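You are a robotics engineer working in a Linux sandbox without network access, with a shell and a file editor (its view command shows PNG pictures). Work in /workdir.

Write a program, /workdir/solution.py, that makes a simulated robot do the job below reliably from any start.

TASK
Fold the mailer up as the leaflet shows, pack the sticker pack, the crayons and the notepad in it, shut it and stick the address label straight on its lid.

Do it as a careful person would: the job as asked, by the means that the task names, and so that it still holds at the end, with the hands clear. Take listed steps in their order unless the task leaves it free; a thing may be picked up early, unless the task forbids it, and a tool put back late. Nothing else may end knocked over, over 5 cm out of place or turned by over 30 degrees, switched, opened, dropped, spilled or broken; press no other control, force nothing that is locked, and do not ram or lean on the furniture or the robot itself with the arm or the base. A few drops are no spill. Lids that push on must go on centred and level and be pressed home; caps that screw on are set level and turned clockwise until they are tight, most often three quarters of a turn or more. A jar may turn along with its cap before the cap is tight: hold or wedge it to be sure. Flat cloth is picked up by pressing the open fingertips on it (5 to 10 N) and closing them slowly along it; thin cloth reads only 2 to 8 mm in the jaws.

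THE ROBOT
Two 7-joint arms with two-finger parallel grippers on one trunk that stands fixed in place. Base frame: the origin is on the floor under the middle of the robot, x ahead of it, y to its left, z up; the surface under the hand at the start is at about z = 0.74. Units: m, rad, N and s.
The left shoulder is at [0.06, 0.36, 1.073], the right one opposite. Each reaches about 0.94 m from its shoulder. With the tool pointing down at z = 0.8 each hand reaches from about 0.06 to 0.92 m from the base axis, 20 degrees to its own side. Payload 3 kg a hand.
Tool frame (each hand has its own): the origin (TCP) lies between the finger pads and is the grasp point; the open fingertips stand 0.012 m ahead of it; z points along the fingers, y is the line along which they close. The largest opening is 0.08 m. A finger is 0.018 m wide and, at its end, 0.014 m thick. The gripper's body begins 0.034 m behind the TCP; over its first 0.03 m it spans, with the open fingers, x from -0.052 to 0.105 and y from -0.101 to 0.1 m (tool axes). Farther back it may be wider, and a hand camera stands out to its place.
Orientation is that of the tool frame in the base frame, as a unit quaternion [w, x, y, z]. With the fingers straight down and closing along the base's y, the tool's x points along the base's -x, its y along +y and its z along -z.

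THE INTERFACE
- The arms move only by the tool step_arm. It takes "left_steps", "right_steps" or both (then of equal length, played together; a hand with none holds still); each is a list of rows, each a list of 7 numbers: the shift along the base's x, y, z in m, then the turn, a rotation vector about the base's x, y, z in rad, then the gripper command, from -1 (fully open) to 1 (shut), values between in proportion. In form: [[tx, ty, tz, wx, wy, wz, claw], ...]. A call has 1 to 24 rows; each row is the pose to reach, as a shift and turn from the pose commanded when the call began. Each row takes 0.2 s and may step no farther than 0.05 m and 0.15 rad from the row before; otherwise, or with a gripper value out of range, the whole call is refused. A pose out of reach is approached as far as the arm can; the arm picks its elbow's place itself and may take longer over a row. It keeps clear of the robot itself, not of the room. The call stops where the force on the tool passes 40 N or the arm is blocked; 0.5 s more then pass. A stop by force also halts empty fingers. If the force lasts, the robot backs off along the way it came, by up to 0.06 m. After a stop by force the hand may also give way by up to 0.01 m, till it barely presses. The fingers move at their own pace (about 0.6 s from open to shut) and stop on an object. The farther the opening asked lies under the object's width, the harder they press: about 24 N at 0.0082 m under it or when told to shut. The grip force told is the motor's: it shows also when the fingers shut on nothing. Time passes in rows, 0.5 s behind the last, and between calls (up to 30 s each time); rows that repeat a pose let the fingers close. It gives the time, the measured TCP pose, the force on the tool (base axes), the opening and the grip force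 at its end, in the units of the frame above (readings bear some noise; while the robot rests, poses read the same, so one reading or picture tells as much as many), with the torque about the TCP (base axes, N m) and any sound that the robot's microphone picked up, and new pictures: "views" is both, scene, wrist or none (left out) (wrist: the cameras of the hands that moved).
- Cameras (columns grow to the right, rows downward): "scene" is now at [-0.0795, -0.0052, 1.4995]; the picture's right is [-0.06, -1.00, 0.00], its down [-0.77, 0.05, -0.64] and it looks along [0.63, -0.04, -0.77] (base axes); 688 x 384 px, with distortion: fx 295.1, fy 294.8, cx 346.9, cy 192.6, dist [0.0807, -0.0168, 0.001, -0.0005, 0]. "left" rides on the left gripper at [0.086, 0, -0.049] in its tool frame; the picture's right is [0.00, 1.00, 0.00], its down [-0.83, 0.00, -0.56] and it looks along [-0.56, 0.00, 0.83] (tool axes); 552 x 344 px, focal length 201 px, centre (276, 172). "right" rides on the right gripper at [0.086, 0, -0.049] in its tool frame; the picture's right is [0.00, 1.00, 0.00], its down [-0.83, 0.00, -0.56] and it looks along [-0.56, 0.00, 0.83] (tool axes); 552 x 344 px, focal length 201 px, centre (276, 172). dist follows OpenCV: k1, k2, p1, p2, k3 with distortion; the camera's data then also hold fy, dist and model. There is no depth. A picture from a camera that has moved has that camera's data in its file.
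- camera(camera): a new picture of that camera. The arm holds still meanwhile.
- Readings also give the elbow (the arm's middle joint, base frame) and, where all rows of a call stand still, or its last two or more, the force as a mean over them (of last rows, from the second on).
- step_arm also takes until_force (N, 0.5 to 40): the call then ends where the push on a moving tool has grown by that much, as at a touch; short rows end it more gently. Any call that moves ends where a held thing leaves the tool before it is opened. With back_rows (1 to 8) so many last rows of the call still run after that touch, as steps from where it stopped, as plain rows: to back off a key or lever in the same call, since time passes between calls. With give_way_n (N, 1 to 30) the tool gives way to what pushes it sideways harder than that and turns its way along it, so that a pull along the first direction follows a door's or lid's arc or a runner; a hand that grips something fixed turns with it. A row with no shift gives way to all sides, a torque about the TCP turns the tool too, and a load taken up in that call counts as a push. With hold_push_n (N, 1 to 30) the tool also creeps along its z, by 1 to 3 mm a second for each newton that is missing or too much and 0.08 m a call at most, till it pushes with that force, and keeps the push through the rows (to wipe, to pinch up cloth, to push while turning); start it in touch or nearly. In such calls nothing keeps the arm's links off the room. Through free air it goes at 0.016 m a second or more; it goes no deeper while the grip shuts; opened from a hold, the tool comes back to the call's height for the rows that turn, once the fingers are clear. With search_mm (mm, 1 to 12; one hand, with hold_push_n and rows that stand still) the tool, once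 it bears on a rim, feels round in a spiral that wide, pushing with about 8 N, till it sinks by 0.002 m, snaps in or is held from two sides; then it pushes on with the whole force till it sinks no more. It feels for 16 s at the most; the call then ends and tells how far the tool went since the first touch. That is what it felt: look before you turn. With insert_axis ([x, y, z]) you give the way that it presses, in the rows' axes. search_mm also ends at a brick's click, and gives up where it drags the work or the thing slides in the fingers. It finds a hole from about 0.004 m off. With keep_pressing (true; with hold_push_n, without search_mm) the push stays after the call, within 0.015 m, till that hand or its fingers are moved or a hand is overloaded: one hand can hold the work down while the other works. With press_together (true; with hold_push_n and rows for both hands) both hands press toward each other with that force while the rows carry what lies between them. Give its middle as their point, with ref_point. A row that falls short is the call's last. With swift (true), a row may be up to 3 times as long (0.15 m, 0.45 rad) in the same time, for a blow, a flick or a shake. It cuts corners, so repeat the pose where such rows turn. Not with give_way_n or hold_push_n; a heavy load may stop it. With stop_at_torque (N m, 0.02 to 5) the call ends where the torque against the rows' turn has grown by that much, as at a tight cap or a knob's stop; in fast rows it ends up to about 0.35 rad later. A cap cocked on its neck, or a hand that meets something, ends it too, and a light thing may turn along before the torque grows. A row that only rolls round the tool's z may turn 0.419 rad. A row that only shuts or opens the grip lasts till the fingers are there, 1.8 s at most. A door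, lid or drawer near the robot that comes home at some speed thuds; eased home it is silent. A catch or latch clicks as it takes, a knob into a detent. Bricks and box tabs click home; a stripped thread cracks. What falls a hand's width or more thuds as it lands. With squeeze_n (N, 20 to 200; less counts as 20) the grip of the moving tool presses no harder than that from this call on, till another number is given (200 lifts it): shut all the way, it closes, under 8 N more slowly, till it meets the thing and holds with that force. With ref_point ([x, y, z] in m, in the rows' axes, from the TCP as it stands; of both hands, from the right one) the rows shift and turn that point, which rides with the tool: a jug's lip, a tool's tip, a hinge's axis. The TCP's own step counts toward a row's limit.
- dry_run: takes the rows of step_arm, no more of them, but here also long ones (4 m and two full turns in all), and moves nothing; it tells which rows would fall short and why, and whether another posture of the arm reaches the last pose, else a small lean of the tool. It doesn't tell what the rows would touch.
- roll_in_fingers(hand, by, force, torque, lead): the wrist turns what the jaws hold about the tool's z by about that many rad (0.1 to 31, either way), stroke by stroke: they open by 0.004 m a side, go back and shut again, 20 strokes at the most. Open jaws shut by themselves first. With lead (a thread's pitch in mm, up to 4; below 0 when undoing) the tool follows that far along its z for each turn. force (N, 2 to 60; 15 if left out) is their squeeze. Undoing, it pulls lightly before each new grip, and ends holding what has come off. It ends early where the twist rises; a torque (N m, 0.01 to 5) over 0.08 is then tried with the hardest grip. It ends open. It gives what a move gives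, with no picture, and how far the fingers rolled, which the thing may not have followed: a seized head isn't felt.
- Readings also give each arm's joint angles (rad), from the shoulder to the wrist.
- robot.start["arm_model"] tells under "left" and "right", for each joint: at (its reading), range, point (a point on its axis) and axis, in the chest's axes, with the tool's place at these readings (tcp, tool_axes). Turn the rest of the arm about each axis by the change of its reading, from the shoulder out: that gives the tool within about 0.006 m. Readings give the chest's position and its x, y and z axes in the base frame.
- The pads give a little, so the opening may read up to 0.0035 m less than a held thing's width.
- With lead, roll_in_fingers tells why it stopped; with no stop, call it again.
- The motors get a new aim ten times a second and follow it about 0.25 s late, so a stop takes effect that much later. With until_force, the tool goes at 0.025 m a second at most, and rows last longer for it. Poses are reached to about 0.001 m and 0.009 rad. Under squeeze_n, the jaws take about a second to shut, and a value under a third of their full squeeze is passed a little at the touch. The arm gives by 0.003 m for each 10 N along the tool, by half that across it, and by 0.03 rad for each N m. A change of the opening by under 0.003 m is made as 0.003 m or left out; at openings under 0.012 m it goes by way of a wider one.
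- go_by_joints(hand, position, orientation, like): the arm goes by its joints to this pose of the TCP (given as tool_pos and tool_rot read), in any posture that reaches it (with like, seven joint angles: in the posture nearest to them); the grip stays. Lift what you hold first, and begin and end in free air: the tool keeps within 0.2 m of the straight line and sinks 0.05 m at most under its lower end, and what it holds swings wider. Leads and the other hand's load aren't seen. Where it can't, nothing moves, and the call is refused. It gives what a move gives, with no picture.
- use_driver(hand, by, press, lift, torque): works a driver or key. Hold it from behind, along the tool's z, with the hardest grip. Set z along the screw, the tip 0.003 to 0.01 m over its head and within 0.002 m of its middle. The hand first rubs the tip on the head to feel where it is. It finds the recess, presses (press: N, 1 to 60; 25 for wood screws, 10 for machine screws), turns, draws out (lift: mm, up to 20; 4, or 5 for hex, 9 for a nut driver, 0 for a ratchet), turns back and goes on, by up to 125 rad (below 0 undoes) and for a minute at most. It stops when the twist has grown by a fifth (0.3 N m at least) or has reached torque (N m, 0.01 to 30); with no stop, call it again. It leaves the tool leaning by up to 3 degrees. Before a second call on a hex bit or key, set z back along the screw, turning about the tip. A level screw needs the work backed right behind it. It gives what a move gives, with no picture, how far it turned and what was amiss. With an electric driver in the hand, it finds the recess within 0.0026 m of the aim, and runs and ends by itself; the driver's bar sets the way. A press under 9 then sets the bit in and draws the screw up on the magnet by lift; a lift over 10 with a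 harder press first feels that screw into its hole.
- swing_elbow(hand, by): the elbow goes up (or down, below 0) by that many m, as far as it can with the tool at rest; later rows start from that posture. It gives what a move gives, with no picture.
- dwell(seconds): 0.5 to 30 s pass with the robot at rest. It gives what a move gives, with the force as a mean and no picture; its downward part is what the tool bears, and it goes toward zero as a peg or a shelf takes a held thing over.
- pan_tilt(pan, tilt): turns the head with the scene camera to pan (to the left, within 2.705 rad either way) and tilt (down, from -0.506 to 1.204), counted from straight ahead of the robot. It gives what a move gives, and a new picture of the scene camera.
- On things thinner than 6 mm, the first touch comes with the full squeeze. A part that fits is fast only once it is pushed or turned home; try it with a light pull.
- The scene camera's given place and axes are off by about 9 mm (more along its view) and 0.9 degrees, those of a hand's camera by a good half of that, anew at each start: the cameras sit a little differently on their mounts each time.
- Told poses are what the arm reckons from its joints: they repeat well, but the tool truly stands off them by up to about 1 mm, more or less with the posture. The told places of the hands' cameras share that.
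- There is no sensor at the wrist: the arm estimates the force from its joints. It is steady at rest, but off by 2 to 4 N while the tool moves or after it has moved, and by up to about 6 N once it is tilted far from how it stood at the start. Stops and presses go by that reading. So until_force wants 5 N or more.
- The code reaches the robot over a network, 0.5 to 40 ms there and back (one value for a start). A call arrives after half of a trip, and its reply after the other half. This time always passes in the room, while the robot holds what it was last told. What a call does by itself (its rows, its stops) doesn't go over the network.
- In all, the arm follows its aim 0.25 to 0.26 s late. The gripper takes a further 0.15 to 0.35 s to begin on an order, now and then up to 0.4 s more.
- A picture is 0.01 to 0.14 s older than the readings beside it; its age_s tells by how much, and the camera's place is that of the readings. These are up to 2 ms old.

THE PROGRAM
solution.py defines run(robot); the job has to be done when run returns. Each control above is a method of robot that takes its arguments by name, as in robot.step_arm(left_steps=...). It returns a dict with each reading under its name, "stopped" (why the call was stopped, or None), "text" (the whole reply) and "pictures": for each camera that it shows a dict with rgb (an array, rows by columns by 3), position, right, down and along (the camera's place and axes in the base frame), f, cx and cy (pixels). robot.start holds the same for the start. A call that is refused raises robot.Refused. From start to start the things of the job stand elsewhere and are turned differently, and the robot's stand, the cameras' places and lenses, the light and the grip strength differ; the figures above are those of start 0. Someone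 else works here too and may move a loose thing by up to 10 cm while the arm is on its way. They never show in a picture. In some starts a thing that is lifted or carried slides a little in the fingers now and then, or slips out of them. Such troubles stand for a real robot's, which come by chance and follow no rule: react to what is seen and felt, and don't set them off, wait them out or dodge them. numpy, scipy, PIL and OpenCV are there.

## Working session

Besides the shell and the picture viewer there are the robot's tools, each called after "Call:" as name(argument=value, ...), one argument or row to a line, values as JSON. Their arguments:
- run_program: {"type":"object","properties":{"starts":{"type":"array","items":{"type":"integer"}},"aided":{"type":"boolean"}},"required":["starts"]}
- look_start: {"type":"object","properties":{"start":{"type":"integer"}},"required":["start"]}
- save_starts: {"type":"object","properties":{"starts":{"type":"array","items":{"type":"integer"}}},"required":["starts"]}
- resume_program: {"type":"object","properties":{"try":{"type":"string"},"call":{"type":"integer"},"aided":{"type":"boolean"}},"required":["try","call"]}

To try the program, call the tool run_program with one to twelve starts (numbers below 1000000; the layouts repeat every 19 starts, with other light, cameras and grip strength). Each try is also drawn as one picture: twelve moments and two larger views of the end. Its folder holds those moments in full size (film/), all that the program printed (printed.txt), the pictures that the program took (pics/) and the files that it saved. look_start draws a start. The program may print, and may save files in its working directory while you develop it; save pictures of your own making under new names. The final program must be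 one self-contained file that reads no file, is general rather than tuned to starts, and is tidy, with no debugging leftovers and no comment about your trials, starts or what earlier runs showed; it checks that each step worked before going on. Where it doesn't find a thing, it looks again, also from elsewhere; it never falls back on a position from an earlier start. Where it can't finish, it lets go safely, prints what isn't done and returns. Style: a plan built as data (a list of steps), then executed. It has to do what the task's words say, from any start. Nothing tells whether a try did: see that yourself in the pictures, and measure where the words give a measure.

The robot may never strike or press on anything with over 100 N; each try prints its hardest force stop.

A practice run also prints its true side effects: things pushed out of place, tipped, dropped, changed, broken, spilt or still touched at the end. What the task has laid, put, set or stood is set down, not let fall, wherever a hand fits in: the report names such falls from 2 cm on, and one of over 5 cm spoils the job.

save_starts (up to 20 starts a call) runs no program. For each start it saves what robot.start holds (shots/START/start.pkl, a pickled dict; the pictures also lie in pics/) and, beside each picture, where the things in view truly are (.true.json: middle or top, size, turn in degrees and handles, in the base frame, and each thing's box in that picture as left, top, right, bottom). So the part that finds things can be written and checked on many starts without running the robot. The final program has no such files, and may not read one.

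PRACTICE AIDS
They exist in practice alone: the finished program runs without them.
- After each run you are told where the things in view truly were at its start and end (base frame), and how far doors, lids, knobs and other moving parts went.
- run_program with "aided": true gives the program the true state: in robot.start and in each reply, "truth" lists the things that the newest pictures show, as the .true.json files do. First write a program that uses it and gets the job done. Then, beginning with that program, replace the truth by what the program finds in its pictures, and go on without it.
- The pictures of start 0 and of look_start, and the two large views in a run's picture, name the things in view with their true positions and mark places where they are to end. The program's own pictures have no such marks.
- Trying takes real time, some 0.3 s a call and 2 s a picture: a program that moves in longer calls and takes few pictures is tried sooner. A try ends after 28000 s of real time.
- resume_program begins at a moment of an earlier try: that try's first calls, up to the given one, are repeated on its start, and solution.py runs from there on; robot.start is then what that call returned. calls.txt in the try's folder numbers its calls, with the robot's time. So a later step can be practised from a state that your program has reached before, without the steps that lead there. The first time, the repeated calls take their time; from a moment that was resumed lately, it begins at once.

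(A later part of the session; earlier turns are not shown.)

```bash
cd /workdir && cat src/c_eyes.py
```

```text
# ---------------------------------------------------------------- seeing

WOOD = np.array([200.0, 177.0, 128.0])      # the table top in white light
LABEL = np.array([60.0, 85.0])
Item = namedtuple("Item", "size colour")
ITEMS = {
    "sticker pack": Item((50, 100, 17), lambda r, g, b: (b < 0.56 * g) & (r > 0.95 * g) & (r < 1.3 * g)),
    "crayons": Item((46, 98, 18), lambda r, g, b: (r < 0.86 * g - 4) & (b > r) & (b < 1.1 * g)),
    "notepad": Item((50, 76, 16), lambda r, g, b: (b > 1.14 * g + 4) & (b > 1.05 * r) & (r > g + 2)),
}
LOW, OVER_TRAY, OVER_FEEDER = range(3)
MOUNT_SPREAD = np.array([5.0, 5.0, 10.0, 0.5, 0.5, 0.5])     # mm and degrees that a camera may sit off


def white_balance(picture):
    """The gains that give the table its true colour in a picture that mostly shows the table."""
    colours = cv2.blur(np.float32(picture["rgb"]), (5, 5))[::3, ::3].reshape(-1, 3)
    yellowness = colours[:, 1] - colours[:, 2]
    return WOOD / np.median(colours[yellowness >= np.percentile(yellowness, 88)], axis=0)


class View:
    """A white-balanced picture and its camera. `mount` corrects the camera's told place and axes."""

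    def __init__(self, camera, picture, mount, gains):
        self.camera = camera
        self.told_place = np.array(picture["position"], float)
        self.told_axes = Rotation.from_matrix(np.transpose([picture[k] for k in ("right", "down", "along")])).as_matrix()
        self.focal = np.array([picture["f"], picture.get("fy", picture["f"])])
        self.centre = np.array([picture["cx"], picture["cy"]])
        self.lens = np.array(picture.get("dist", np.zeros(5)), float)
        self.remount(mount)
        self.rgb = np.float32(picture["rgb"] * gains)
        self.size = np.array(self.rgb.shape[1::-1])
        self.red, self.green, self.blue = cv2.split(cv2.GaussianBlur(self.rgb, (0, 0), 0.8))
        self.light = (self.red + self.green + self.blue) / 3 + 10
        self.magenta = 0.68 * self.red + 0.32 * self.blue - self.green      # zero on wood and on all greys
        self.pink = np.float32((self.magenta > 0.075 * self.light) & (self.red > self.blue * 0.92)
                               & (0.35 * self.red + 0.65 * self.blue - self.green > 0.035 * self.light))
        self.wood = np.float32((self.blue < 0.86 * self.green) & (self.blue > 0.45 * self.green)
                               & (self.red > self.green) & (self.light > 55)) * (1 - self.pink)

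    def remount(self, mount):
        self.place = self.told_place + self.told_axes @ mount[:3] / 1000
        self.axes = self.told_axes @ cv2.Rodrigues(np.radians(mount[3:]))[0]

    def _distort(self, flat):
        k1, k2, p1, p2, k3 = self.lens
        x, y = flat[..., 0], flat[..., 1]
        r = np.minimum(x * x + y * y, 2.5)
        bulge = 1 + r * (k1 + r * (k2 + r * k3))
        return np.stack([x * bulge + 2 * p1 * x * y + p2 * (r + 2 * x * x), y * bulge + 2 * p2 * x * y + p1 * (r + 2 * y * y)], -1)

    def project(self, points):
        seen = (points - self.place) @ self.axes
        return self.centre + self.focal * self._distort(seen[..., :2] / np.maximum(seen[..., 2:], 1e-4))

    def rays(self, pixels):
        flat = goal = (pixels - self.centre) / self.focal
        for _ in range(6 if self.lens.any() else 0):
            flat = flat + goal - self._distort(flat)
        return np.concatenate([flat, np.ones_like(flat[..., :1])], -1) @ self.axes.T

    def at_height(self, pixels, z):
        rays = self.rays(np.asarray(pixels, float))
        return self.place + rays * (z - self.place[2]) / np.minimum(rays[..., 2:], -1e-3)

    def shows(self, pixels, margin=0):
        return ((pixels >= margin) & (pixels <= self.size - 1 - margin)).all(-1)

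    @staticmethod
    def sample(image, pixels):
        return map_coordinates(image, [pixels[..., 1], pixels[..., 0]], order=1, prefilter=False)


def panels_met(view, frame, placed, pixels):
    """For each pixel, the number of the nearest panel that its ray meets, or -1."""
    eye, rays = frame.local(view.place), view.rays(pixels) @ frame.axes
    nearest, met = np.full(len(rays), np.inf), np.full(len(rays), -1)
    for number, (name, (axes, shift)) in enumerate(placed.items()):
        start, along = (eye - shift) @ axes, rays @ axes
        way = (CARD * (start[2] > CARD / 2) - start[2]) / (along[:, 2] + 1e-12)
        normals, limits = PANELS[name].bounds
        inside = ((start[:2] + way[:, None] * along[:, :2]) @ normals.T <= limits).all(1) & (way > 0) & (way < nearest)
        nearest[inside], met[inside] = way[inside], number
    return met


def place_points(frame, placed, numbers, points):
    """Where points of the flat blank lie in the room, each on the panel with its number."""
    axes, shifts = (np.array(part) for part in zip(*placed.values()))
    return frame.world(np.einsum("nij,nj->ni", axes[numbers], points) + shifts[numbers])


class Outline:
    """The points of the mailer's rim that stand against the background in a view, and where the view has them."""

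    def __init__(self, view, frame, bends, reach):
        self.view, placed = view, fold(bends)
        eye = frame.local(view.place)
        faces = np.array([CARD * ((eye - shift) @ axes[:, 2] > CARD / 2) for axes, shift in placed.values()])
        numbers, points = RIM.numbers, np.column_stack([RIM.points, faces[RIM.numbers]])
        pixels, ahead, beyond = (view.project(place_points(frame, placed, numbers, points + np.pad(step, ((0, 0), (0, 1)))))
                                 for step in (0 * RIM.outward, RIM.outward[:, ::-1] * (1, -1), RIM.outward))
        normals = (ahead - pixels)[:, ::-1] * (1, -1)
        normals /= np.linalg.norm(normals, axis=1, keepdims=True) + 1e-9
        normals *= np.sign(((beyond - pixels) * normals).sum(1, keepdims=True))
        keep = view.shows(pixels, reach + 3)
        keep &= view.sample(view.pink + view.wood, pixels - 3 * normals) > 0.5        # else something hides it
        for offset, on_card in ((-2.0, True), (1.5, False), (4.0, False)):
            keep &= (panels_met(view, frame, placed, pixels + offset * normals) >= 0) == on_card
        self.numbers, self.points, self.normals = numbers[keep], points[keep], normals[keep]
        self.offsets = self._edge_offsets(pixels[keep], reach)
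        self.found = np.isfinite(self.offsets)
        self.goals = pixels[keep] + np.nan_to_num(self.offsets)[:, None] * self.normals

    def _edge_offsets(self, pixels, reach):
        """How far along its normal each point finds the end of the pink; nan where it finds none."""
        view, steps = self.view, np.arange(-reach, reach + 0.1, 0.5)
        def along(image, offset):
            return view.sample(image, pixels[:, None] + (steps + offset)[None, :, None] * self.normals[:, None])
        drop = along(view.magenta, -1) - along(view.magenta, 1)
        edge = (along(view.pink, -2) > 0.5) & (along(view.pink, 2.5) < 0.5) & (drop > 3)
        best = np.clip(np.argmax(drop * edge / (1 + (steps / reach) ** 2), axis=1), 1, len(steps) - 2)
        before, peak, after = (drop[np.arange(len(pixels)), best + k] for k in (-1, 0, 1))
        offsets = steps[best] + 0.25 * np.clip((after - before) / np.maximum(2 * peak - before - after, 1e-3), -2, 2)
        return np.where(edge.any(1), offsets, np.nan)

    def misses(self, frame, placed):
        pixels = self.view.project(place_points(frame, placed, self.numbers, self.points))
        return ((pixels - self.goals) * self.normals).sum(1)[self.found]


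def fit_mailer(views, frame, bends, free=(), mounts=None, reaches=(10, 6, 3, 2)):
    """Fits the mailer's place, the `free` bends and, if given, the cameras' `mounts` to its outline in the views.

    Gives the frame, the bends and the share of the outline that then lies where it should.
    """
    cameras = sorted(mounts or ())
    def state(values):
        for k, camera in enumerate(cameras):
            mounts[camera] = values[3 + len(free):][6 * k:6 * k + 6] * MOUNT_SPREAD
        for view in views if cameras else ():
            view.remount(mounts[view.camera])
        return frame.moved(*values[:3]), {**bends, **{n: float(bends.get(n, 0) + v) for n, v in zip(free, values[3:])}}
    def misses(values):
        moved, bent = state(values)
        placed = fold(bent)
        return np.concatenate([*(outline.misses(moved, placed) for outline in outlines), values * stiffness])
    stiffness = np.array([0.01] * 3 + [0.1] * len(free) + [1.0] * 6 * len(cameras))
    values = np.zeros(len(stiffness))
    for reach in reaches:
        outlines = [Outline(view, *state(values), reach) for view in views]
        miss = misses(values)
        slopes = np.transpose([(misses(values + 0.01 * unit) - miss) / 0.01 for unit in np.eye(len(values))])
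        step = np.zeros(len(values))
        for _ in range(6):
            weights = 1 / (1 + ((miss + slopes @ step) / (0.25 * reach)) ** 2)
            weights[-len(values):] = 1
            step = -np.linalg.solve(slopes.T * weights @ slopes, slopes.T * weights @ miss)
        values = values + step
    hits = np.sum(np.abs(misses(values)[:-len(values)]) < 1.2)
    return (*state(values), hits / max(60, sum(len(outline.found) for outline in outlines)))


def search_mailer(views, near, bends, shift, angle):
    """The frame, up to `shift` mm and `angle` degrees from `near`, at which most of the mailer falls on pink."""
    points = place_points(Frame((0, 0, 0), 0), fold(bends), *SPOTS)
    for shifts, angles in ((span(-shift, shift, 20), span(-angle, angle, 10)), (span(-18, 18, 6), span(-9, 9, 3))):
        offsets = np.array([(dx, dy, 0) for dx in shifts for dy in shifts])
        scores = np.zeros((len(angles), len(offsets)))
        for k, degrees in enumerate(angles):
            spots = near.moved(0, 0, degrees).world(1000 * points) + offsets[:, None] / 1000
            for view in views:
                pixels = view.project(spots)
                scores[k] += np.where(view.shows(pixels), view.sample(view.pink, pixels), 0.6).sum(1)
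        k, j = np.unravel_index(scores.argmax(), scores.shape)
        near = near.moved(*offsets[j, :2], angles[k])
    return near


def gauge_bend(views, frame, bends, name):
    """Of the ways in which a crease may stand, that in which the panels best match the shades of the views."""
    ways = possible_bends(name)
    placings = [fold({**bends, **way}) for way in ways]
    carried = np.flatnonzero([bool(ways[0].keys() & lineage(panel)) for panel in PANELS])
    rim = np.isin(RIM.numbers, carried)
    costs = np.zeros(len(ways))
    for view in views:
        swept = view.project(np.vstack([place_points(frame, placed, RIM.numbers[rim], np.pad(RIM.points[rim], ((0, 0), (0, 1))))
                                        for placed in placings]))
        low, high = np.clip([swept.min(0) - 4, swept.max(0) + 4], 0, view.size - 1)
        stride = max(1.0, np.sqrt(np.prod(high - low) / 2500))
        pixels = np.mgrid[low[0]:high[0]:stride, low[1]:high[1]:stride].reshape(2, -1).T
        if view.camera in HANDS:        # what is neither card nor table low in the picture may be the hand's own fingers
            pixels = pixels[(view.sample(view.pink + view.wood, pixels) > 0.5) | (pixels[:, 1] < 0.66 * view.size[1])]
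        pink, shade = view.sample(view.pink, pixels) > 0.5, np.log(view.sample(view.light, pixels))
        for k, placed in enumerate(placings):
            met = panels_met(view, frame, placed, pixels)
            on = pink & (met >= 0)
            means = np.bincount(met[on], shade[on], len(PANELS)) / np.maximum(np.bincount(met[on], minlength=len(PANELS)), 1)
            costs[k] += np.sum(pink != (met >= 0)) + np.minimum(((shade[on] - means[met[on]]) / 0.4) ** 2, 1).sum()
    return ways[costs.argmin()]


def stray_share(view, frame, bends):
    """The share of the mailer's visible spots that fall well out on the bare table. Panels seen edge on don't count."""
    spots, lifted = (place_points(frame, fold(bends), SPOTS[0], SPOTS[1] + height * UP) for height in (0, 1000))
    distances = np.linalg.norm(spots - view.place, axis=1)
    facing = np.abs(((lifted - spots) * (spots - view.place)).sum(1)) > 0.25 * distances
    pixels, pixel_size = view.project(spots[facing]), 1000 * distances[facing] / view.focal[0]
    bare = np.sum(view.sample(cv2.distanceTransform(np.uint8(view.wood), cv2.DIST_L2, 3) - 1, pixels) * pixel_size > 3)
    return bare / max(bare + view.sample(view.pink, pixels).sum(), 30)


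def find_table_edge(views, y):
    """The x of the table's front edge near that y, where its bright top ends."""
    xs, ys = np.arange(0.15, 0.55, 0.001), np.linspace(y - 0.3, y + 0.3, 121)
    found = []
    for view in views:
        pixels = view.project(np.stack(np.broadcast_arrays(xs[:, None], ys, TABLE), -1))
        green = view.sample(view.green, pixels)
        usable = view.shows(pixels, 2) & (view.sample(cv2.dilate(view.pink, np.ones((7, 7))), pixels) == 0)
        both = usable[6:] & usable[:-6] & (view.sample(view.wood, pixels)[6:] > 0)
        rise = np.sum((green[6:] - green[:-6]) * both, 1) / np.maximum(both.sum(1), 30)
        if rise.max() > 25:
            near = (np.abs(np.arange(len(rise)) - rise.argmax()) < 5) & (rise > rise.max() / 2)
            found.append(np.average(xs[3:-3][near], weights=rise[near]))
    agreed = [x for x in found if abs(x - np.median(found)) < 0.006]
    return np.mean(agreed) if len(agreed) > max(1, len(found) / 2) else None


def item_pixels(view, item):
    """The largest patch of an item's colour."""
    mask = np.uint8(item.colour(view.red, view.green, view.blue) & (view.light > 22))
    count, patches = cv2.connectedComponents(cv2.dilate(mask, np.ones((3, 3))))
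    sizes = np.bincount(patches[mask > 0], minlength=count)
    return np.argwhere((patches == sizes.argmax()) & (mask > 0))[:, ::-1]


def find_item(view, item, floor, tolerance):
    """The frame of the top of a boxed item that lies at the height `floor`, with Y along it; None if it isn't seen."""
    pixels = item_pixels(view, item)
    if len(pixels) < 40:
        return None
    directions = np.array([heading(a)[:2] for a in range(0, 360, 15)]).T
    extents = (pixels @ directions).max(0)
    corners = np.array([(x, y, z) for x in (-0.5, 0.5) for y in (-0.5, 0.5) for z in (-1, 0)]) * item.size
    middle = Frame(view.at_height(pixels.mean(0), floor + item.size[2] / 1000), 0)
    def misses(values):
        miss = (view.project(middle.moved(*values).world(corners)) @ directions).max(0) - extents
        return miss - np.clip(np.median(miss), -1, 2)       # blur thins or thickens a patch all round
    best = min((least_squares(misses, (0, 0, yaw), loss="soft_l1", max_nfev=20) for yaw in (-60, 0, 60)), key=lambda fit: fit.cost)
    millimetres = np.abs(best.fun).mean() * 1000 * np.linalg.norm(middle.origin - view.place) / view.focal[0]
    return middle.moved(*best.x) if millimetres < tolerance else None


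def find_label(view, plane, reach, shade, start=-np.inf):
    """Where the label lies within `reach` mm of the origin of the frame `plane`: X, Y and its turn from Y. Else None.

    It is taken to be brighter than `shade`. What lies before Y = `start` is hidden.
    """
    steps = np.arange(-reach, reach + 1.0)
    pixels = view.project(plane.world(np.stack(np.broadcast_arrays(steps, steps[:, None], 0.0), -1)))
    whiteness = view.sample(np.minimum(view.green, 4 * view.blue - 3 * view.green) * (1 - view.pink), pixels)
    white = cv2.morphologyEx(np.uint8((whiteness > shade) & (steps[:, None] > start)), cv2.MORPH_CLOSE, np.ones((5, 5)))
    cv2.drawContours(white, cv2.findContours(white, cv2.RETR_EXTERNAL, cv2.CHAIN_APPROX_SIMPLE)[0], -1, 1, cv2.FILLED)
    solid = cv2.morphologyEx(white, cv2.MORPH_OPEN, cv2.getStructuringElement(cv2.MORPH_ELLIPSE, (25, 25)))
    for contour in cv2.findContours(solid, cv2.RETR_EXTERNAL, cv2.CHAIN_APPROX_NONE)[0]:
        outline = contour[:, 0] - reach
        middle, size, angle = cv2.minAreaRect(outline)
        width, length = size if abs(wrap(angle, 180)) < 45 else size[::-1]
        seen, angle = outline[outline[:, 1] > start + 4], wrap(angle, 90)
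        fits = abs(length - LABEL[1]) < 8 or (len(seen) < len(outline) and 35 < length < LABEL[1])
        if fits and abs(width - LABEL[0]) < 8 and cv2.contourArea(contour) > 0.8 * width * length:
            def misses(values):
                beyond = np.abs((seen - values[:2]) @ turn(UP, values[2])[:2, :2]) - values[3:] / 2
                return np.append(beyond.max(1), 0.1 * (values[3:] - LABEL))
            guess = (*(middle + (length - LABEL[1]) / 2 * heading(angle + 90)[:2]), angle, *LABEL)
            return tuple(least_squares(misses, guess, loss="cauchy", f_scale=0.7).x[:3])
    return None


class Room:
    """How far each place on the table is from the things that stand on it."""
    CELL = 0.004
    CORNER = np.array([0.15, -0.8])
    OVERHANG = 7.0      # mm of a thing's rim under which some view still sees bare table

    def __init__(self, views, edge, tray, label):
        cells = self.CORNER + self.CELL * np.stack(np.mgrid[:230, :400], -1)
        points = np.concatenate([cells, np.full_like(cells[..., :1], TABLE)], -1)
        bare = np.any([view.sample(view.wood + view.pink, view.project(points)) > 0.5 for view in views], axis=0)
        bare = cv2.morphologyEx(np.uint8(bare | (cells[..., 0] < edge + 0.015)), cv2.MORPH_CLOSE, np.ones((3, 3)))
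        bare = cv2.morphologyEx(bare, cv2.MORPH_OPEN, np.ones((7, 7))) > 0
        from_tray, from_label = (np.linalg.norm(cells - place[:2], axis=-1) for place in (tray, label))
        frees = np.logical_or.accumulate([bare & (from_tray > 0.075) & (from_label > 0.055), from_tray < 0.175, from_label < 0.14])
        self.gaps = [1000 * self.CELL * (distance_transform_edt(free) - distance_transform_edt(~free)) for free in frees]

    def gap(self, points, level):
        """Millimetres from each point (x, y) to the nearest thing that reaches up to that level."""
        cells = np.moveaxis((points - self.CORNER) / self.CELL, -1, 0)
        return map_coordinates(self.gaps[level], cells, order=0, mode="nearest") - self.OVERHANG
```

```bash
cd /workdir && cat src/d_bench.py
```

```text
# ---------------------------------------------------------------- looking about and moving the mailer

INWARD, AHEAD, OUTWARD, BEHIND = 180.0, 90.0, 0.0, 270.0     # bearings in a hand's own frame
CAMERAS = ("scene", *HANDS)
ELBOWS_UP = (0.08, -0.32, 0.0, 2.79, 0.0, 0.67, 0.08)
HOLD_POSTURE = (0.8, 0.2, -0.1, 2.7, 1.0, 0.5, -1.9)
LOOKOUTS = ((0.40, 0.34), (0.52, 0.42), (0.42, 0.47), (0.60, 0.33))     # x and sideways distance, m
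TRAY_FLOOR = TABLE + 0.004
FEEDER_TOP = TABLE + 0.075
OVERHANG = 29.0             # mm of the front wall that stick out over the table's edge
GOOD_FIT = 0.62             # share of the mailer's outline that has to match the views
SEEN_CLOSELY = {"left": {"left front ear", "left back ear", "tuck flap"}, "right": {"right front ear", "right back ear"}}

# The room that a step needs round the mailer, as (X from, X to, Y from, Y to, what it passes above), in mm.
# X runs out to the side of the hand that does the step.
BOX = [(-102, 102, -62, 62, LOW), (-140, 140, 40, 110, OVER_TRAY), (-90, 90, 110, 135, OVER_FEEDER)]
FLAPS = [(-222, 222, -60, 60, LOW), (-150, 150, -115, 115, LOW)]
SLIDE_ROOM = [(190, 260, 0, 55, OVER_TRAY), (100, 170, 100, 140, OVER_TRAY)]
BLANK = FLAPS + [(-136, 136, 140, 210, LOW), (-83, 83, 210, 283, LOW)]


class Bench:
    """What is known of the table and of the mailer on it, and the ways to shift the mailer."""

    def __init__(self, robot):
        self.robot, self.arms = robot, Arms(robot)
        self.mounts = {camera: np.zeros(6) for camera in CAMERAS}
        self.gains = {}
        self.mailer = Frame((0.5, 0.0, TABLE), -90)     # the frame of the mailer's base
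        self.bends = {}                                 # degrees that each crease is bent
        self.unsure = set()                             # creases that were bent since the last check
        self.edge = self.room = self.label = None
        self.items = {}
        self.holder, self.lean = None, 0.0              # the hand that pinches the front wall
        self.loads = {}                                 # for each hand, what it carries and the pose where it took that
        self.attempt = 0

    # -- looking

    def look(self, *cameras):
        views = []
        for camera in cameras:
            picture = self.robot.camera(camera=camera)["pictures"][camera]
            if camera not in self.gains:
                self.gains[camera] = white_balance(picture)
            views.append(View(camera, picture, self.mounts[camera], self.gains[camera]))
        return views

    def expect(self, bends):
        """Notes the bends that a move is about to leave in the card."""
        self.bends.update(bends)
        self.unsure.update(name for name in bends if not name.endswith(("wall top", "inner wall")))

    def forget_lost_items(self):
        """The label is too thin to be felt between the fingers, but an item that is gone shows in the opening."""
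        self.loads = {hand: (name, pose) for hand, (name, pose) in self.loads.items()
                      if name not in ITEMS or self.arms.opening(hand) > ITEMS[name].size[0] - 6}

    def free_hands(self):
        return [hand for hand in HANDS if hand != self.holder]

    def parked(self, hand, mailer=None, shift=0.0):
        """A pose clear of the mailer from which the hand's camera sees it."""
        x, y, _ = (mailer or self.mailer).origin
        y = min(y - 0.33, -0.3) if hand == "right" else np.clip(y + 0.33, 0.27, 0.43)
        frame = Frame((np.clip(x - 0.05, 0.42, 0.48), y, TABLE), -90, SIDE[hand])
        return frame.pose((0, -shift, 200 + shift), attitude(-50), self.arms.aim[hand].gap if hand in self.loads else WIDEST)

    def aside(self, hand, pose, outward, up=0.0):
        return shifted(pose, self.mailer.of(hand).axes @ (outward, 0, up))

    def park(self, shift=0.0):
        self.retire({hand: self.parked(hand, shift=shift) for hand in self.free_hands()})

    def retire(self, poses):
        """Takes hands that are clear of everything to these poses, with the elbows up and the wrists unwound."""
        arms = self.arms
        away = [hand for hand, pose in poses.items() if np.linalg.norm(arms.aim[hand].place - pose.place) > 0.06]
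        for hand in list(filter(arms.wound_up, away)):
            arms.take_posture(hand, ELBOWS_UP, shifted(poses[hand], (0, -50 * SIDE[hand], 50)))
            away.remove(hand)
        arms.move({hand: [pose] for hand, pose in poses.items()}, rest=1)
        for hand in filter(arms.wound_up, away):
            arms.take_posture(hand, ELBOWS_UP)

    def lookout(self, hand, number):
        x, aside = LOOKOUTS[number % len(LOOKOUTS)]
        aside = max(aside, 0.3 - SIDE[hand] * self.mailer.origin[1] * bool(self.bends))
        return Frame((x, 0, TABLE), -90, SIDE[hand]).pose((1000 * aside, 0, 240), attitude(BEHIND), WIDEST)

    def seek(self, hand, what, find, views=()):
        """Finds a thing in the views at hand, else in new ones from other places."""
        for number in range(len(LOOKOUTS) + 1):
            if number:
                self.arms.go(hand, self.lookout(hand, number - 1), rest=1)
                views = self.look(hand, "scene")
            found = next(filter(None, map(find, views)), None)
            if found:
                return found
        raise Trouble(f"the {what} is nowhere to be seen")

    def seek_item(self, name, views=()):
        self.items[name] = self.seek("left", name, lambda view: find_item(view, ITEMS[name], TRAY_FLOOR, 5.0), views)

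    @staticmethod
    def label_on_feeder(view):
        plane = Frame((0.58, -0.38, FEEDER_TOP), -90)
        found = find_label(view, plane, 300, 135)
        return found and Frame(plane.world((*found[:2], 0)), plane.yaw + found[2])

    def seek_label(self, views=()):
        self.label = self.seek("right", "label", self.label_on_feeder, views)

    def survey(self):
        """Finds everything on the table. Seen from three sides, the flat blank also shows how the cameras sit."""
        arms = self.arms
        self.retire({hand: self.lookout(hand, self.attempt) for hand in HANDS})
        self.robot.pan_tilt(pan=0.0, tilt=0.92)
        views = self.look(*CAMERAS)
        guesses = [search_mailer(views, Frame((0.5, 0.0, TABLE), yaw), {}, 240, 30) for yaw in range(0, 360, 60)]
        fits = [fit_mailer(views, guess, {}, mounts=self.mounts, reaches=(14, 10, 6, 3)) for guess in guesses]
        self.mailer = max(fits, key=lambda fit: fit[2])[0]
        square = Frame(self.mailer.origin, -90)
        for at, camera in (((140, -70, 240), -60), ((140, 30, 180), 10)):
            arms.move({hand: [square.of(hand).pose(at, attitude(camera), WIDEST)] for hand in HANDS}, rest=2)
            views += self.look(*HANDS)
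        self.mailer, _, share = fit_mailer(views, self.mailer, {}, mounts=self.mounts, reaches=(14, 10, 6, 3, 2, 2))
        self.edge = find_table_edge(views[:-2], self.mailer.origin[1])     # the last two views graze the edge
        if share < 0.8 or self.edge is None:
            raise Trouble("the blank and the table's edge are not clearly seen")
        for name in ITEMS:
            self.seek_item(name, [view for view in views if view.camera == "left"])
        self.seek_label([view for view in views if view.camera == "right"])
        self.room = Room(views, self.edge, np.mean([item.origin for item in self.items.values()], axis=0), self.label.origin)

    def close_ups(self, gauged):
        """Views from nearby of those creases whose panels may be seen edge on from afar."""
        views = []
        for hand in self.free_hands():
            if SEEN_CLOSELY[hand] & set(gauged):
                self.arms.go(hand, self.mailer.of(hand).pose((150, -10, 230), attitude(OUTWARD, 20, OUTWARD), WIDEST), rest=1)
                views += self.look(hand)
        return views

    def locate(self, *gauged):
        """Parks the free hands and finds the mailer, its lid's bends and those of the `gauged` creases."""
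        close_ups = self.close_ups(gauged)
        for shift in (0, 50, 100):
            self.park(shift)
            views = close_ups + self.look("scene", *self.free_hands())
            for reach in (0, 140):
                frame = search_mailer(views, self.mailer, self.bends, reach, 40) if reach else self.mailer
                frame, bends, share = self._match(views, frame, gauged)
                if share > GOOD_FIT:
                    self.mailer, self.bends = frame, bends
                    return
        raise Trouble("the mailer is not clearly seen")

    def may_rock(self):
        """While the back wall is low, a raised front wall lets the mailer rest on its base or on its lid."""
        return bool("front wall" in self.bends and self.bends["back wall"] < 45)

    def _match(self, views, frame, gauged):
        bends = dict(self.bends)
        gauged = ["base"] * self.may_rock() + [name for name in PANELS if name in gauged and name != "base"]
        loose = sorted({*gauged, "back wall", "lid"}) if bends else []
        for _ in range(2):
            for name in gauged:
                bends.update(gauge_bend(views, frame, bends, name))
            before = frame
            frame, bends, share = fit_mailer(views, frame, bends, loose)
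            if share > GOOD_FIT and np.linalg.norm(before.local(frame.origin)) < 4:
                break
        return frame, bends, share

    def approach(self, routes, **options):
        """Takes the hands near the mailer and makes sure that it has not been moved meanwhile."""
        self.arms.move(routes, **options)
        if np.median([stray_share(view, self.mailer, self.bends) for view in self.look("scene", *self.free_hands())]) > 0.045:
            raise Trouble("the mailer is no longer where it was")

    # -- choosing where the mailer is to stand

    @staticmethod
    def spots(places, hand, points):
        """For each place (x, y, yaw) of the mailer, where points (X, Y) of a hand's frame lie on the table."""
        spots = np.array([SIDE[hand] * x + 1j * y for x, y in points]) / 1000
        spots = places[:, :1] + 1j * places[:, 1:2] + np.exp(1j * np.radians(places[:, 2:])) * spots
        return np.stack([spots.real, spots.imag], -1)

    def place(self):
        return np.array([[*self.mailer.origin[:2], self.mailer.yaw]])

    def clearance(self, places, needs, hand="right"):
        """For each place of the mailer, the mm that are left round the room it needs."""
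        gaps = [np.full(len(places), np.inf)]
        for x0, x1, y0, y1, level in needs:
            border = [(x, y) for x in span(x0, x1, 20) for y in span(y0, y1, 20) if x in (x0, x1) or y in (y0, y1)]
            gaps.append(self.room.gap(self.spots(places, hand, border), level).min(1))
        return np.min(gaps, axis=0)

    def from_shoulder(self, places, hand, point):
        """For each place of the mailer, the mm from a hand's shoulder to a point (X, Y) of its frame."""
        return 1000 * np.linalg.norm(self.spots(places, hand, [point])[:, 0] - self.arms.chains[hand].points[1, :2], axis=1)

    def cramp(self, places, hand):
        """For each place of the mailer, the mm by which that hand's wrist would come too near its shoulder."""
        return np.maximum(320 - self.from_shoulder(places, hand, (190, -110)), 280 - self.from_shoulder(places, hand, (300, 0))).clip(0)

    def drawback(self, places, liked, needs, hand="right"):
        """For each place of the mailer, how much speaks against it: its distance from the `liked` one and any lack of room."""
        return (((places - liked) / (0.018, 0.036, 5.0)) ** 2).sum(1) + np.maximum(24 - self.clearance(places, needs, hand), 0) ** 2 / 7

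    def way_to_work(self, needs, hand, body, hands=HANDS, crowding=lambda places: 0):
        """The frames through which the mailer gets to a place with room for a step, its `body` grazing nothing on the way."""
        grid = np.stack(np.meshgrid(span(max(0.36, self.edge + 0.075), 0.58, 0.01), span(-0.26, 0.16, 0.01), span(-115, -65, 5)), -1)
        places, shape = grid.reshape(-1, 3), grid.shape[:3]
        toll = np.maximum(12 - self.clearance(places, body, hand), 0) ** 2 / 20 + self.cramp(places, self.holder) ** 2 / 200
        strides = np.linalg.norm(np.mgrid[-1:2, -1:2, -1:2], axis=0) / 10
        cost = np.full(shape, np.inf)
        cost.flat[np.linalg.norm(wrap(places - self.place()) / (0.01, 0.01, 5), axis=1).argmin()] = 0
        for _ in range(sum(shape)):
            cost = np.minimum(cost, grey_erosion(cost, structure=-strides, mode="nearest") + toll.reshape(shape))
        drawback = cost.ravel() + self.drawback(places, (0.47, 0.0, -90), body + needs, hand) + crowding(places)
        drawback += sum(self.cramp(places, each) ** 2 for each in hands) / 12
        drawback[SIDE[hand] * (places[:, 2] + 90) < -11] = np.inf       # that hand would have to lean on its shoulder
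        cell, way, cost = np.array(np.unravel_index(drawback.argmin(), shape)), [], np.pad(cost, 1, constant_values=np.inf)
        while not way or cost[tuple(cell + 1)] > 0:
            x, y, yaw = grid[tuple(cell)]
            way.insert(0, Frame((x, y, TABLE), yaw))
            cell = cell - 1 + np.unravel_index((cost[tuple(slice(k, k + 3) for k in cell)] + np.where(strides, strides, np.inf)).argmin(), (3, 3, 3))
        return way

    def best_place(self, xs, ys, yaw, liked, needs, body=(), crowding=lambda places: 0):
        """The frame near `liked` that has room for a step, and for the blank's `body` on the straight way there."""
        places = np.stack(np.meshgrid(xs, ys, yaw), -1).reshape(-1, 3)
        here = np.array([*self.mailer.origin[:2], yaw + wrap(self.mailer.yaw - yaw)])
        on_way = np.min([self.clearance(here + (places - here) * share, body) for share in (0.25, 0.5, 0.75)], axis=0)
        x, y, _ = places[np.argmin(self.drawback(places, (*liked, yaw), [*body, *needs]) - 4 * np.minimum(on_way, 8) + crowding(places))]
        return Frame((x, y, TABLE), yaw)

    # -- sliding the flat blank

    def bring_to_edge(self, needs, crowding):
        """Slides the blank till its front wall sticks out squarely over the table's edge."""
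        x, ys = self.edge + (117 - OVERHANG) / 1000, span(-0.26, 0.16, 0.01)
        goal = self.best_place([x], ys, -90, (x, -0.04), needs, crowding=crowding)
        for _ in range(12):
            across, ahead, _ = goal.local(self.mailer.origin)
            angle = wrap(goal.yaw - self.mailer.yaw)
            if abs(across) < 14 and abs(ahead) < 4 and abs(angle) < 3:
                return
            stop = goal
            if abs(angle) > 45:
                yaw = self.mailer.yaw + angle / np.ceil(abs(angle) / 45)
                stop = self.best_place(span(x - 0.02, x + 0.15, 0.01), ys, yaw, goal.origin[:2], [], BLANK)
            self.slide(stop)
            self.locate()
        raise Trouble("the blank does not follow the fingers")

    def slide(self, goal):
        """One stroke of both hands, pressed on the blank. It is longer by what the arms give and the fingers slip."""
        arms, start = self.arms, self.mailer
        angle, shift = wrap(goal.yaw - start.yaw), goal.origin - start.origin
        angle = 1.35 * angle + np.clip(angle, -1, 1)
        shift *= 1.08 + 0.004 / max(np.linalg.norm(shift), 0.004)
        askew = wrap(start.yaw + angle / 2 + 90)
        askew -= np.clip(askew, *np.clip(30 - abs(angle) / 2, 0, 20) * np.array([-1, 1]))
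        places = self.place() + np.outer((0, 0.5, 1), (*shift[:2], angle)) - (0, 0, askew)
        apart = {"left": 130, "right": 120 if self.clearance(places, SLIDE_ROOM).min() > 3 else 62}
        def fingers(hand, share, height):
            blank = Frame(start.origin + shift * share, start.yaw + angle * share)
            frame = Frame(blank.world((0, 15, 0)), blank.yaw - askew, SIDE[hand])
            axes = attitude(OUTWARD, 15, 40 - SIDE[hand] * wrap(frame.yaw + 90))        # never leaning toward the shoulder
            return frame.pose((apart[hand], 0, height + np.abs(axes[2, :2]) @ (9, 14)), axes)
        self.approach({hand: [fingers(hand, 0, 120)] for hand in HANDS})
        arms.move({hand: [fingers(hand, 0, 7)] for hand in HANDS})
        arms.move({hand: [fingers(hand, 0, -1)] for hand in HANDS}, pace=TOUCH)
        arms.move({hand: [fingers(hand, share, -1) for share in span(0, 1, 0.125)] for hand in HANDS}, pace=6, swing=0.05, may_stop=True)
        arms.move({hand: [raised(arms.aim[hand], 90)] for hand in HANDS})

    # -- holding the mailer by its front wall

    def wall_grip(self, hand, frame=None, lift=0.0, gap=0.0):
        """The pose of a hand that pinches the front wall, with the mailer standing at `frame`."""
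        at = (80 - self.lean / 5, -59, 46 + lift + self.lean / 15)
        return (frame or self.mailer).of(hand).pose(at, attitude(OUTWARD, self.lean, OUTWARD), gap, (0, 0, 0))

    def take_hold(self, hand, lean):
        if (self.holder, self.lean) == (hand, lean):
            return
        arms = self.arms
        if self.holder:
            self.let_go()
            self.locate()
        self.lean = lean
        around = self.wall_grip(hand, gap=56)
        before = shifted(around, -18 * self.mailer.axes[:, 1])
        arms.go(hand, self.parked(hand, shift=50))
        arms.take_posture(hand, HOLD_POSTURE, raised(shifted(before, self.mailer.of(hand).axes @ (35, -25, 0)), 80))
        self.approach({hand: [raised(before, 50)]})
        arms.go(hand, before, around, pace=25)
        self.holder = hand
        if not 1.0 < arms.grip(hand, 0) < 8.0:
            raise Trouble("the front wall is not between the fingers")
        self.bends["front wall"] = 90

    def carry(self, way):
        """Draws the mailer over the table through these frames and holds it down at the last."""
        hand, other, goal = self.holder, OTHER[self.holder], way[-1]
        if np.linalg.norm(self.mailer.local(goal.origin)) > 12 or abs(wrap(goal.yaw - self.mailer.yaw)) > 3:
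            self.arms.move({hand: [self.wall_grip(hand, frame, 2) for frame in (self.mailer, *way)],
                            other: [self.parked(other, frame) for frame in (self.mailer, *way)]}, pace=14, swing=0.05)
            self.mailer = goal
        self.arms.go(hand, self.wall_grip(hand, lift=-3 - self.lean / 12), pace=2)
        if self.arms.opening(hand) < 1.0:
            raise Trouble("the front wall has slipped out of the fingers")
        self.locate()

    def let_go(self):
        hand, arms, ahead = self.holder, self.arms, self.mailer.axes[:, 1]
        self.holder = None
        arms.grip(hand, 56)
        before = shifted(arms.aim[hand], -18 * ahead)
        arms.go(hand, before, raised(before, 55), raised(shifted(before, self.mailer.of(hand).axes @ (35, -25, 0)), 80))

    def press(self, hand, pose, newtons):
        """Sets the fingers down on the card at `pose` and leans on it."""
        self.arms.go(hand, raised(pose, 5))
        self.arms.go(hand, raised(pose, -GIVE * newtons), pace=TOUCH)
```

```bash
cd /workdir && sed -n 1,270p src/e_job.py
```

```text
# ---------------------------------------------------------------- the job

SET_TIME = 25.0             # s that a crease is held over-bent, so that it stays folded
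LABEL_POSTURE = (-0.7, 0.3, 0.3, 2.6, 1.7, 0.95, -0.7)
LID_TOP = 59.5              # mm above the table
LABEL_DROOP = 46.0          # degrees that the label slopes down from the fingers
LABEL_ASIDE = 17.0          # mm that the leaflet shows the label right of the lid's middle
SHELF_ROOM = [(-302, -60, 222, 288, OVER_TRAY), (-178, -122, 222, 275, LOW)]
LID_ROOM = [(60, 284, 228, 298, OVER_TRAY), (158, 245, 225, 297, LOW), (120, 185, 145, 200, OVER_TRAY),
            (-335, -135, -25, 25, OVER_TRAY), (-225, -155, -105, 105, OVER_TRAY)]
HOLD_ROOM = [(-145, -75, -168, 50, OVER_TRAY), (-228, -160, -85, -35, LOW)]
EARS_ROOM = [(200, 268, -30, 100, LOW), (150, 305, -120, 100, OVER_TRAY), (100, 180, 100, 168, OVER_TRAY), (180, 290, 100, 170, OVER_FEEDER)]
SIDE_ROOM = [(100, 222, -60, 60, LOW), (200, 308, -75, -5, LOW), (200, 348, -78, 0, OVER_TRAY), (180, 240, -165, -78, OVER_TRAY),
             (40, 330, 60, 195, OVER_FEEDER)]
SHUT_ROOM = [(-300, 300, -85, -30, OVER_TRAY), (-110, 20, 110, 235, OVER_FEEDER), (40, 160, -170, -60, OVER_TRAY)]


class Job(Bench):
    """The steps of the job, and the checks on them."""

    def require(self, bends):
        """Looks at the mailer and makes sure that these creases are bent at least so far."""
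        self.locate(*bends)
        for name, least in bends.items():
            if self.bends[name] < least:
                raise Trouble(f"the {name} stands at only {self.bends[name]:.0f} degrees")
        self.unsure.clear()

    # -- the back wall

    def lid_shelf(self, angle, aside=0.0):
        """The pose of the open left hand whose lower finger carries the tuck flap, with the back wall bent by `angle`."""
        at = np.array([58 + aside, 59, -20]) + 205 * turn((1, 0, 0), angle)[:, 1]
        return self.mailer.of("left").pose(at, attitude(BEHIND, 48, OUTWARD), WIDEST, (0, -WIDEST / 2, FINGERTIP))

    def lid_pusher(self, hand, angle, aside=0.0, slack=0.0):
        """The pose of a finger behind the lid, with the back wall bent by `angle`."""
        radius = np.interp(angle, [90, 135], [200, 120])
        axes = attitude(BEHIND, np.interp(angle, [90, 135], [42, 22]), np.interp(angle, [80, 125], [0, 90]))
        _, along, normal = turn((1, 0, 0), angle).T
        at = np.array([np.interp(angle, [80, 115], [58, 32]) + aside, 59, 1.5]) + radius * along - (1.5 + slack) * normal
        return self.mailer.of(hand).pose(at, axes, point=leading_corner(axes, normal))

    def lid_room(self, places, hand):
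        """For each place of the mailer, the mm to spare if that hand is to push the lid up."""
        return np.minimum(self.clearance(places, LID_ROOM, hand), self.from_shoulder(places, OTHER[hand], (260, 0)) - 300)

    def make_room_for_walls(self):
        def crowding(places):
            room = np.max([self.lid_room(places, hand) for hand in HANDS], axis=0)
            return self.cramp(places, "left") ** 2 / 60 - 4 * np.minimum(room, 22)
        self.bring_to_edge(BLANK + SHELF_ROOM, crowding)

    def start_back_wall(self):
        """Tips the blank over the table's edge, gets a finger under the lid and bends it up far enough to reach under later."""
        self.make_room_for_walls()
        arms, shelf = self.arms, self.lid_shelf
        tipper, on_base = (self.mailer.pose(at, attitude(BEHIND)) for at in ((-25, -113, 0), (0, -25, CARD)))
        self.approach({"right": [raised(on_base, 140), raised(tipper, 90)], "left": [raised(shelf(17, 38), 70)]})
        arms.move({"right": [raised(tipper, 9)], "left": [shelf(17, 38)]})
        arms.go("right", raised(tipper, -4), pace=3, rest=2)
        arms.go("left", shelf(17), pace=12)
        arms.go("right", raised(tipper, 20), pace=5)
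        arms.go("right", raised(on_base, 40))
        self.press("right", on_base, 15)
        arms.go("left", *map(shelf, span(17, 60, 8)), pace=20, rest=2)
        self.expect({"back wall": 22})
        arms.go("left", *map(shelf, span(60, 21, 8)), shelf(21, 100), pace=20)
        arms.move({"left": [raised(shelf(21, 100), 90)], "right": [raised(on_base, 120)]})

    def raise_back_wall(self):
        arms, rest = self.arms, max(self.bends["back wall"], 20)
        hand = max(("right", "left"), key=lambda hand: min(self.lid_room(self.place(), hand)[0], 20))
        helper, pusher = OTHER[hand], partial(self.lid_pusher, hand)
        lean = 24 * (helper == "right")     # upright so near its shoulder, that wrist would be in the lid's way
        holder = self.mailer.of(helper).pose((188, 0, CARD), attitude(OUTWARD, lean, OUTWARD), 70, (9 * (lean > 0), 0, FINGERTIP))
        self.approach({helper: [raised(holder, 120)]})
        self.press(helper, holder, 16)
        beside = pusher(rest, 47, 24)
        arms.go(hand, raised(beside, 110), beside)
        arms.go(hand, pusher(rest, 0, 24), pace=12)
        self.expect({"base": 0, "back wall": 84, "lid": 9})
        arms.go(hand, *map(pusher, span(rest, 154, 6)), pace=20)
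        arms.wait(SET_TIME)
        arms.go(hand, *map(pusher, span(154, 82, 6)), pace=25)
        arms.move({hand: [pusher(82, 120)], helper: [raised(holder, 110)]})

    # -- the front wall

    def wall_pusher(self, angle, slack=0.0):
        """The pose of a left finger under the front wall, bent by `angle`."""
        along, normal = (np.array([0, -np.cos(a), np.sin(a)]) for a in np.radians([angle, angle + 90]))
        axes = attitude(AHEAD, np.interp(angle, [0, 20], [30, 43]), BEHIND)
        at = np.array([35, -58, 1.5]) - (1.5 + slack) * normal
        at += 58 * along + 10 * axes[:, 2] if angle < 45 else 46 * along
        return self.mailer.of("left").pose(at, axes, point=leading_corner(axes, normal))

    def raise_front_wall(self):
        self.make_room_for_walls()
        arms, pusher = self.arms, self.wall_pusher
        holder = self.mailer.pose((25, 15, CARD), attitude(BEHIND, 42, AHEAD), point=(-9, 0, FINGERTIP))
        under = pusher(-1, 2)
        before = shifted(under, -12 * self.mailer.axes[:, 1])
        self.approach({"left": [raised(before, 70)], "right": [raised(holder, 100)]})
        arms.move({"left": [before, under], "right": [raised(holder, 30)]})
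        self.press("right", holder, 16)
        self.expect({"front wall": 80})
        arms.go("left", *map(pusher, span(0, 128, 10)), pace=12)
        arms.go("left", pusher(140), pace=TOUCH, may_stop=True)     # here the ears meet the side flaps
        arms.wait(SET_TIME)
        arms.go("left", *[pusher(angle, 2) for angle in span(130, 70, 10)], pace=20)
        clear = {"left": raised(pusher(70, 10), 90), "right": raised(holder, 130)}
        arms.move({hand: [pose, self.aside(hand, pose, 70, 20)] for hand, pose in clear.items()})

    # -- the ears

    def front_ear_pusher(self, hand, angle, slack=0.0):
        """The pose of a finger behind the front ear, bent by `angle`."""
        axes, normal = attitude(np.interp(angle, [40, 100], [-55, -75]), 8, -30), heading(angle + 90)
        at = (94.8, -59, 36) + np.interp(angle, [0, 60], [50, 42]) * heading(angle) - (CARD / 2 + slack) * normal
        return self.mailer.of(hand).pose(at, axes, point=leading_corner(axes, normal))

    def back_ear_pusher(self, hand, angle, slack=0.0):
        """The pose of a hand astride the back ear, bent by `angle`; it keeps in front of the lid."""
        camera, toward, gap = (np.interp(angle, [10, 40, 55, 70, 125, 150], values) for values in
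                               ([12, -3, -35, -62, -85, -88], [12, 0, -18, -38, -45, -55], [70, 48, 34, 30, 30, 4]))
        axes, normal = attitude(camera, np.interp(angle, [110, 150], [30, 24]), toward), heading(-angle - 90)
        hinge = (94.8, np.interp(angle, [60, 130], [60, 65]), np.interp(angle, [12, 40], [32, 28]))      # the back wall gives way
        at = hinge + np.interp(angle, [30, 85, 128], [46, 33, 47]) * heading(-angle) - (CARD / 2 + slack) * normal
        return self.mailer.of(hand).pose(at, axes, gap, (leading_corner(axes, normal)[0], -gap / 2, FINGERTIP))

    def fold_ears(self, hand):
        self.take_hold(OTHER[hand], lean=35)
        self.carry(self.way_to_work(EARS_ROOM, hand, FLAPS + BOX + HOLD_ROOM))
        for name, action in ((hand + " back ear", self.fold_back_ear), (hand + " front ear", self.fold_front_ear)):
            if self.bends.get(name, 0) < 70:
                self.expect({name: 84})
                action(hand)

    def fold_back_ear(self, hand):
        arms, pusher = self.arms, self.back_ear_pusher
        astride = pusher(hand, 0, 12 + 58 / np.tan(np.radians(np.clip(self.bends["back wall"], 68, 90))))
        above = raised(astride, 62)
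        arms.go(hand, self.aside(hand, above, 40), above, astride)
        arms.go(hand, *[pusher(hand, angle) for angle in span(0, 163, 12)], pace=12, rest=3, may_stop=True)
        clear = pusher(hand, 78, 10)
        arms.go(hand, *[pusher(hand, angle, 3) for angle in span(163, 85, 15)], clear, drawn_back(clear, 50), pace=20)
        arms.go(hand, shifted(arms.aim[hand], self.mailer.of(hand).axes @ (70, -20, 60)))
        self.park()

    def fold_front_ear(self, hand):
        arms, pusher = self.arms, self.front_ear_pusher
        arms.go(hand, raised(pusher(hand, 0, 14), 70), pusher(hand, 0, 14))
        arms.go(hand, *[pusher(hand, angle) for angle in span(0, 150, 15)], pace=12, rest=3)
        clear = pusher(hand, 68, 15)
        arms.go(hand, *[pusher(hand, angle, 3) for angle in span(150, 75, 15)], clear, raised(clear, 50), pace=20)

    # -- the sides

    def side_shelf(self, hand, tip, lean=42.0, gap=WIDEST, along=-42.0):
        """The pose of an open hand, leaning outward, with the outer finger's tip at `tip` (X, height)."""
        return self.mailer.of(hand).pose((tip[0], along, tip[1]), attitude(BEHIND, lean, OUTWARD), gap, (0, -gap / 2, FINGERTIP))

    def side_pusher(self, hand, angle):
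        """The pose of the outer finger just above the outer wall, bent by `angle`."""
        tip = (98.3, 0) + 58 * heading(angle)[:2] + 27 * heading(angle + 36)[:2]
        return self.side_shelf(hand, tip, *(np.interp(angle, [25, 85], v) for v in ([42, 22], [WIDEST, 55], [-30, -5])))

    def roller(self, hand, pad, height, gap):
        """The pose with the inner finger's pad at X = `pad` and its tip at that height."""
        return self.mailer.of(hand).pose((pad, -6, height), attitude(BEHIND), gap, (0, gap / 2, FINGERTIP))

    def fold_side(self, hand):
        first = self.bends.get(OTHER[hand] + " outer wall", 0) < 45
        self.take_hold(OTHER[hand], lean=35 if first else 0)
        self.carry(self.way_to_work(SIDE_ROOM, hand, BOX + (FLAPS[:1] + HOLD_ROOM if first else SIDE_ROOM[:1])))
        if self.bends.get(hand + " outer wall", 0) < 25:
            self.raise_side(hand)
        if self.bends["back wall"] < 83:
            self.square_back_wall(hand)
        self.roll_side(hand)

    def raise_side(self, hand):
        """Tips the mailer to get a finger under the side flap, and bends the outer wall up."""
        arms, helper = self.arms, OTHER[hand]
        aside = self.side_shelf(hand, (232, 14))
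        arms.go(hand, raised(aside, 60))
        arms.move({hand: [aside], helper: [self.wall_grip(helper, lift=40)]}, pace=12, rest=1)
        arms.go(hand, self.side_shelf(hand, (206, 14)), pace=8)
        arms.move({helper: [self.wall_grip(helper, lift=5)], hand: [self.side_shelf(hand, (199, 25))]}, pace=8)
        arms.go(helper, self.wall_grip(helper, lift=-3), pace=TOUCH)
        self.expect({hand + " outer wall": 40})
        arms.go(hand, *[self.side_pusher(hand, angle) for angle in span(12, 75, 8)], pace=10, rest=1)
        arms.go(hand, *[self.side_pusher(hand, angle) for angle in span(75, 28, 8)], pace=20)

    def square_back_wall(self, hand):
        """Pushes the lid from behind, so that the back wall stands as upright as its crease allows."""
        arms = self.arms
        def behind(angle, out):
            at = (out, 59 + 195 * np.cos(np.radians(angle)), 195)
            return self.mailer.of(hand).pose(at, attitude(BEHIND, 42, OUTWARD), point=(9, 14, FINGERTIP))
        back = min(68, self.bends["back wall"] - 4)
        arms.go(hand, opened(raised(arms.aim[hand], 50), 40), behind(95, 165), behind(back, 150), behind(back, 55))
        arms.go(hand, behind(103, 55), pace=12, rest=2)
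        arms.go(hand, behind(80, 55), pace=12)
        arms.go(hand, behind(80, 165))
        self.bends["back wall"] = 86

    def roll_side(self, hand):
        """Rolls the inner wall over the ears, clamps it to the outer wall and presses it till its two tabs click into their slots."""
        arms, clicks = self.arms, self.arms.clicks
        def roller(*stations, **options):
            arms.go(hand, *[self.roller(hand, *station) for station in stations], **options)
        rolling = (102, 79, 65), (84, 68, 65), (72, 58, 65), (62, 46, 65), (60, 28, 65), (62, 20, 65)
        if self.bends.get(hand + " inner wall", 0) < 20:
            roller((215, 150, 30), (210, 68, 30))
            roller((165, 78, 30), (125, 84, 30), *rolling, pace=7)
        else:       # a side that has sprung back hangs over the ears, so its outer wall has to stand up first
            shelf = partial(self.side_shelf, hand, along=-6)
            arms.go(hand, self.roller(hand, 215, 150, 30), shelf((165, 110), 25, 70), shelf((165, 42), 25, 70))
            arms.go(hand, shelf((130, 42), 25, 70), shelf((105, 45), 25, 70), shelf((105, 45), 12, 55), pace=6, swing=0.07)
            roller((57, 43, 48), (60, 28, 46), (62, 20, 44), pace=6, swing=0.07)
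        self.expect(side_bends(hand, SPRUNG))
        roller((74, 20, 28), (86, 21, 18), pace=2)
        for height in (12, 11, 10, 9):
            roller((95, 22, 0), pace=2, rest=3, may_stop=True)
            if arms.opening(hand) < 3 * CARD + 1.5:
                roller((95, height, 0), pace=2, rest=3, may_stop=True, squeeze_n=20)
                roller((95, 19, 0), pace=4, squeeze_n=200)
            roller((86, 21, 18), rest=2)
            if arms.clicks >= clicks + 2:
                roller((86, 9, 18), pace=2, rest=2, may_stop=True)
                roller((80, 24, 30), (80, 90, 30))
                break
        else:
            roller(*reversed(rolling), pace=12)
            if not self.attempt:
                raise Trouble("the tabs have not both clicked in")
        self.bends.update({hand + " front ear": 90, hand + " back ear": 90, **side_bends(hand, LATCHED)})
        roller((200, 140, 60))

    # -- packing

    def make_room_to_pack(self):
        """Stands the box where the arm passes its open lid on the way to the tray."""
        def crowding(places):
            items = np.array([item.origin[:2] for item in self.items.values()]) - places[:, None, :2]
            left = -(items * np.stack([np.cos(np.radians(places[:, 2:])), np.sin(np.radians(places[:, 2:]))], -1)).sum(-1)
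            return 1500 * np.maximum(0.28 - left.min(1), 0)
        self.take_hold("left", lean=0)
        self.carry(self.way_to_work([(-160, 160, -35, 35, OVER_TRAY)], "right", BOX, ["left"], crowding))
        self.let_go()

    @staticmethod
    def item_grip(frame, at, gap):
        return frame.pose(at, attitude(BEHIND, 10, BEHIND), gap)

    def pick_item(self, name):
        arms, item = self.arms, ITEMS[name]
        width = item.size[0]
        self.seek_item(name, self.look("left", "scene"))
        for _ in range(3):
            top = Frame(self.items[name].origin, wrap(self.items[name].yaw + 115, 180) - 115)
            arms.go("left", self.item_grip(top, (0, 0, 110), width + 14), rest=1)
            self.seek_item(name, self.look("left"))
            if np.linalg.norm(top.local(self.items[name].origin)) < 20:
                break
        top = Frame(self.items[name].origin, top.yaw + wrap(self.items[name].yaw - top.yaw, 180))
```

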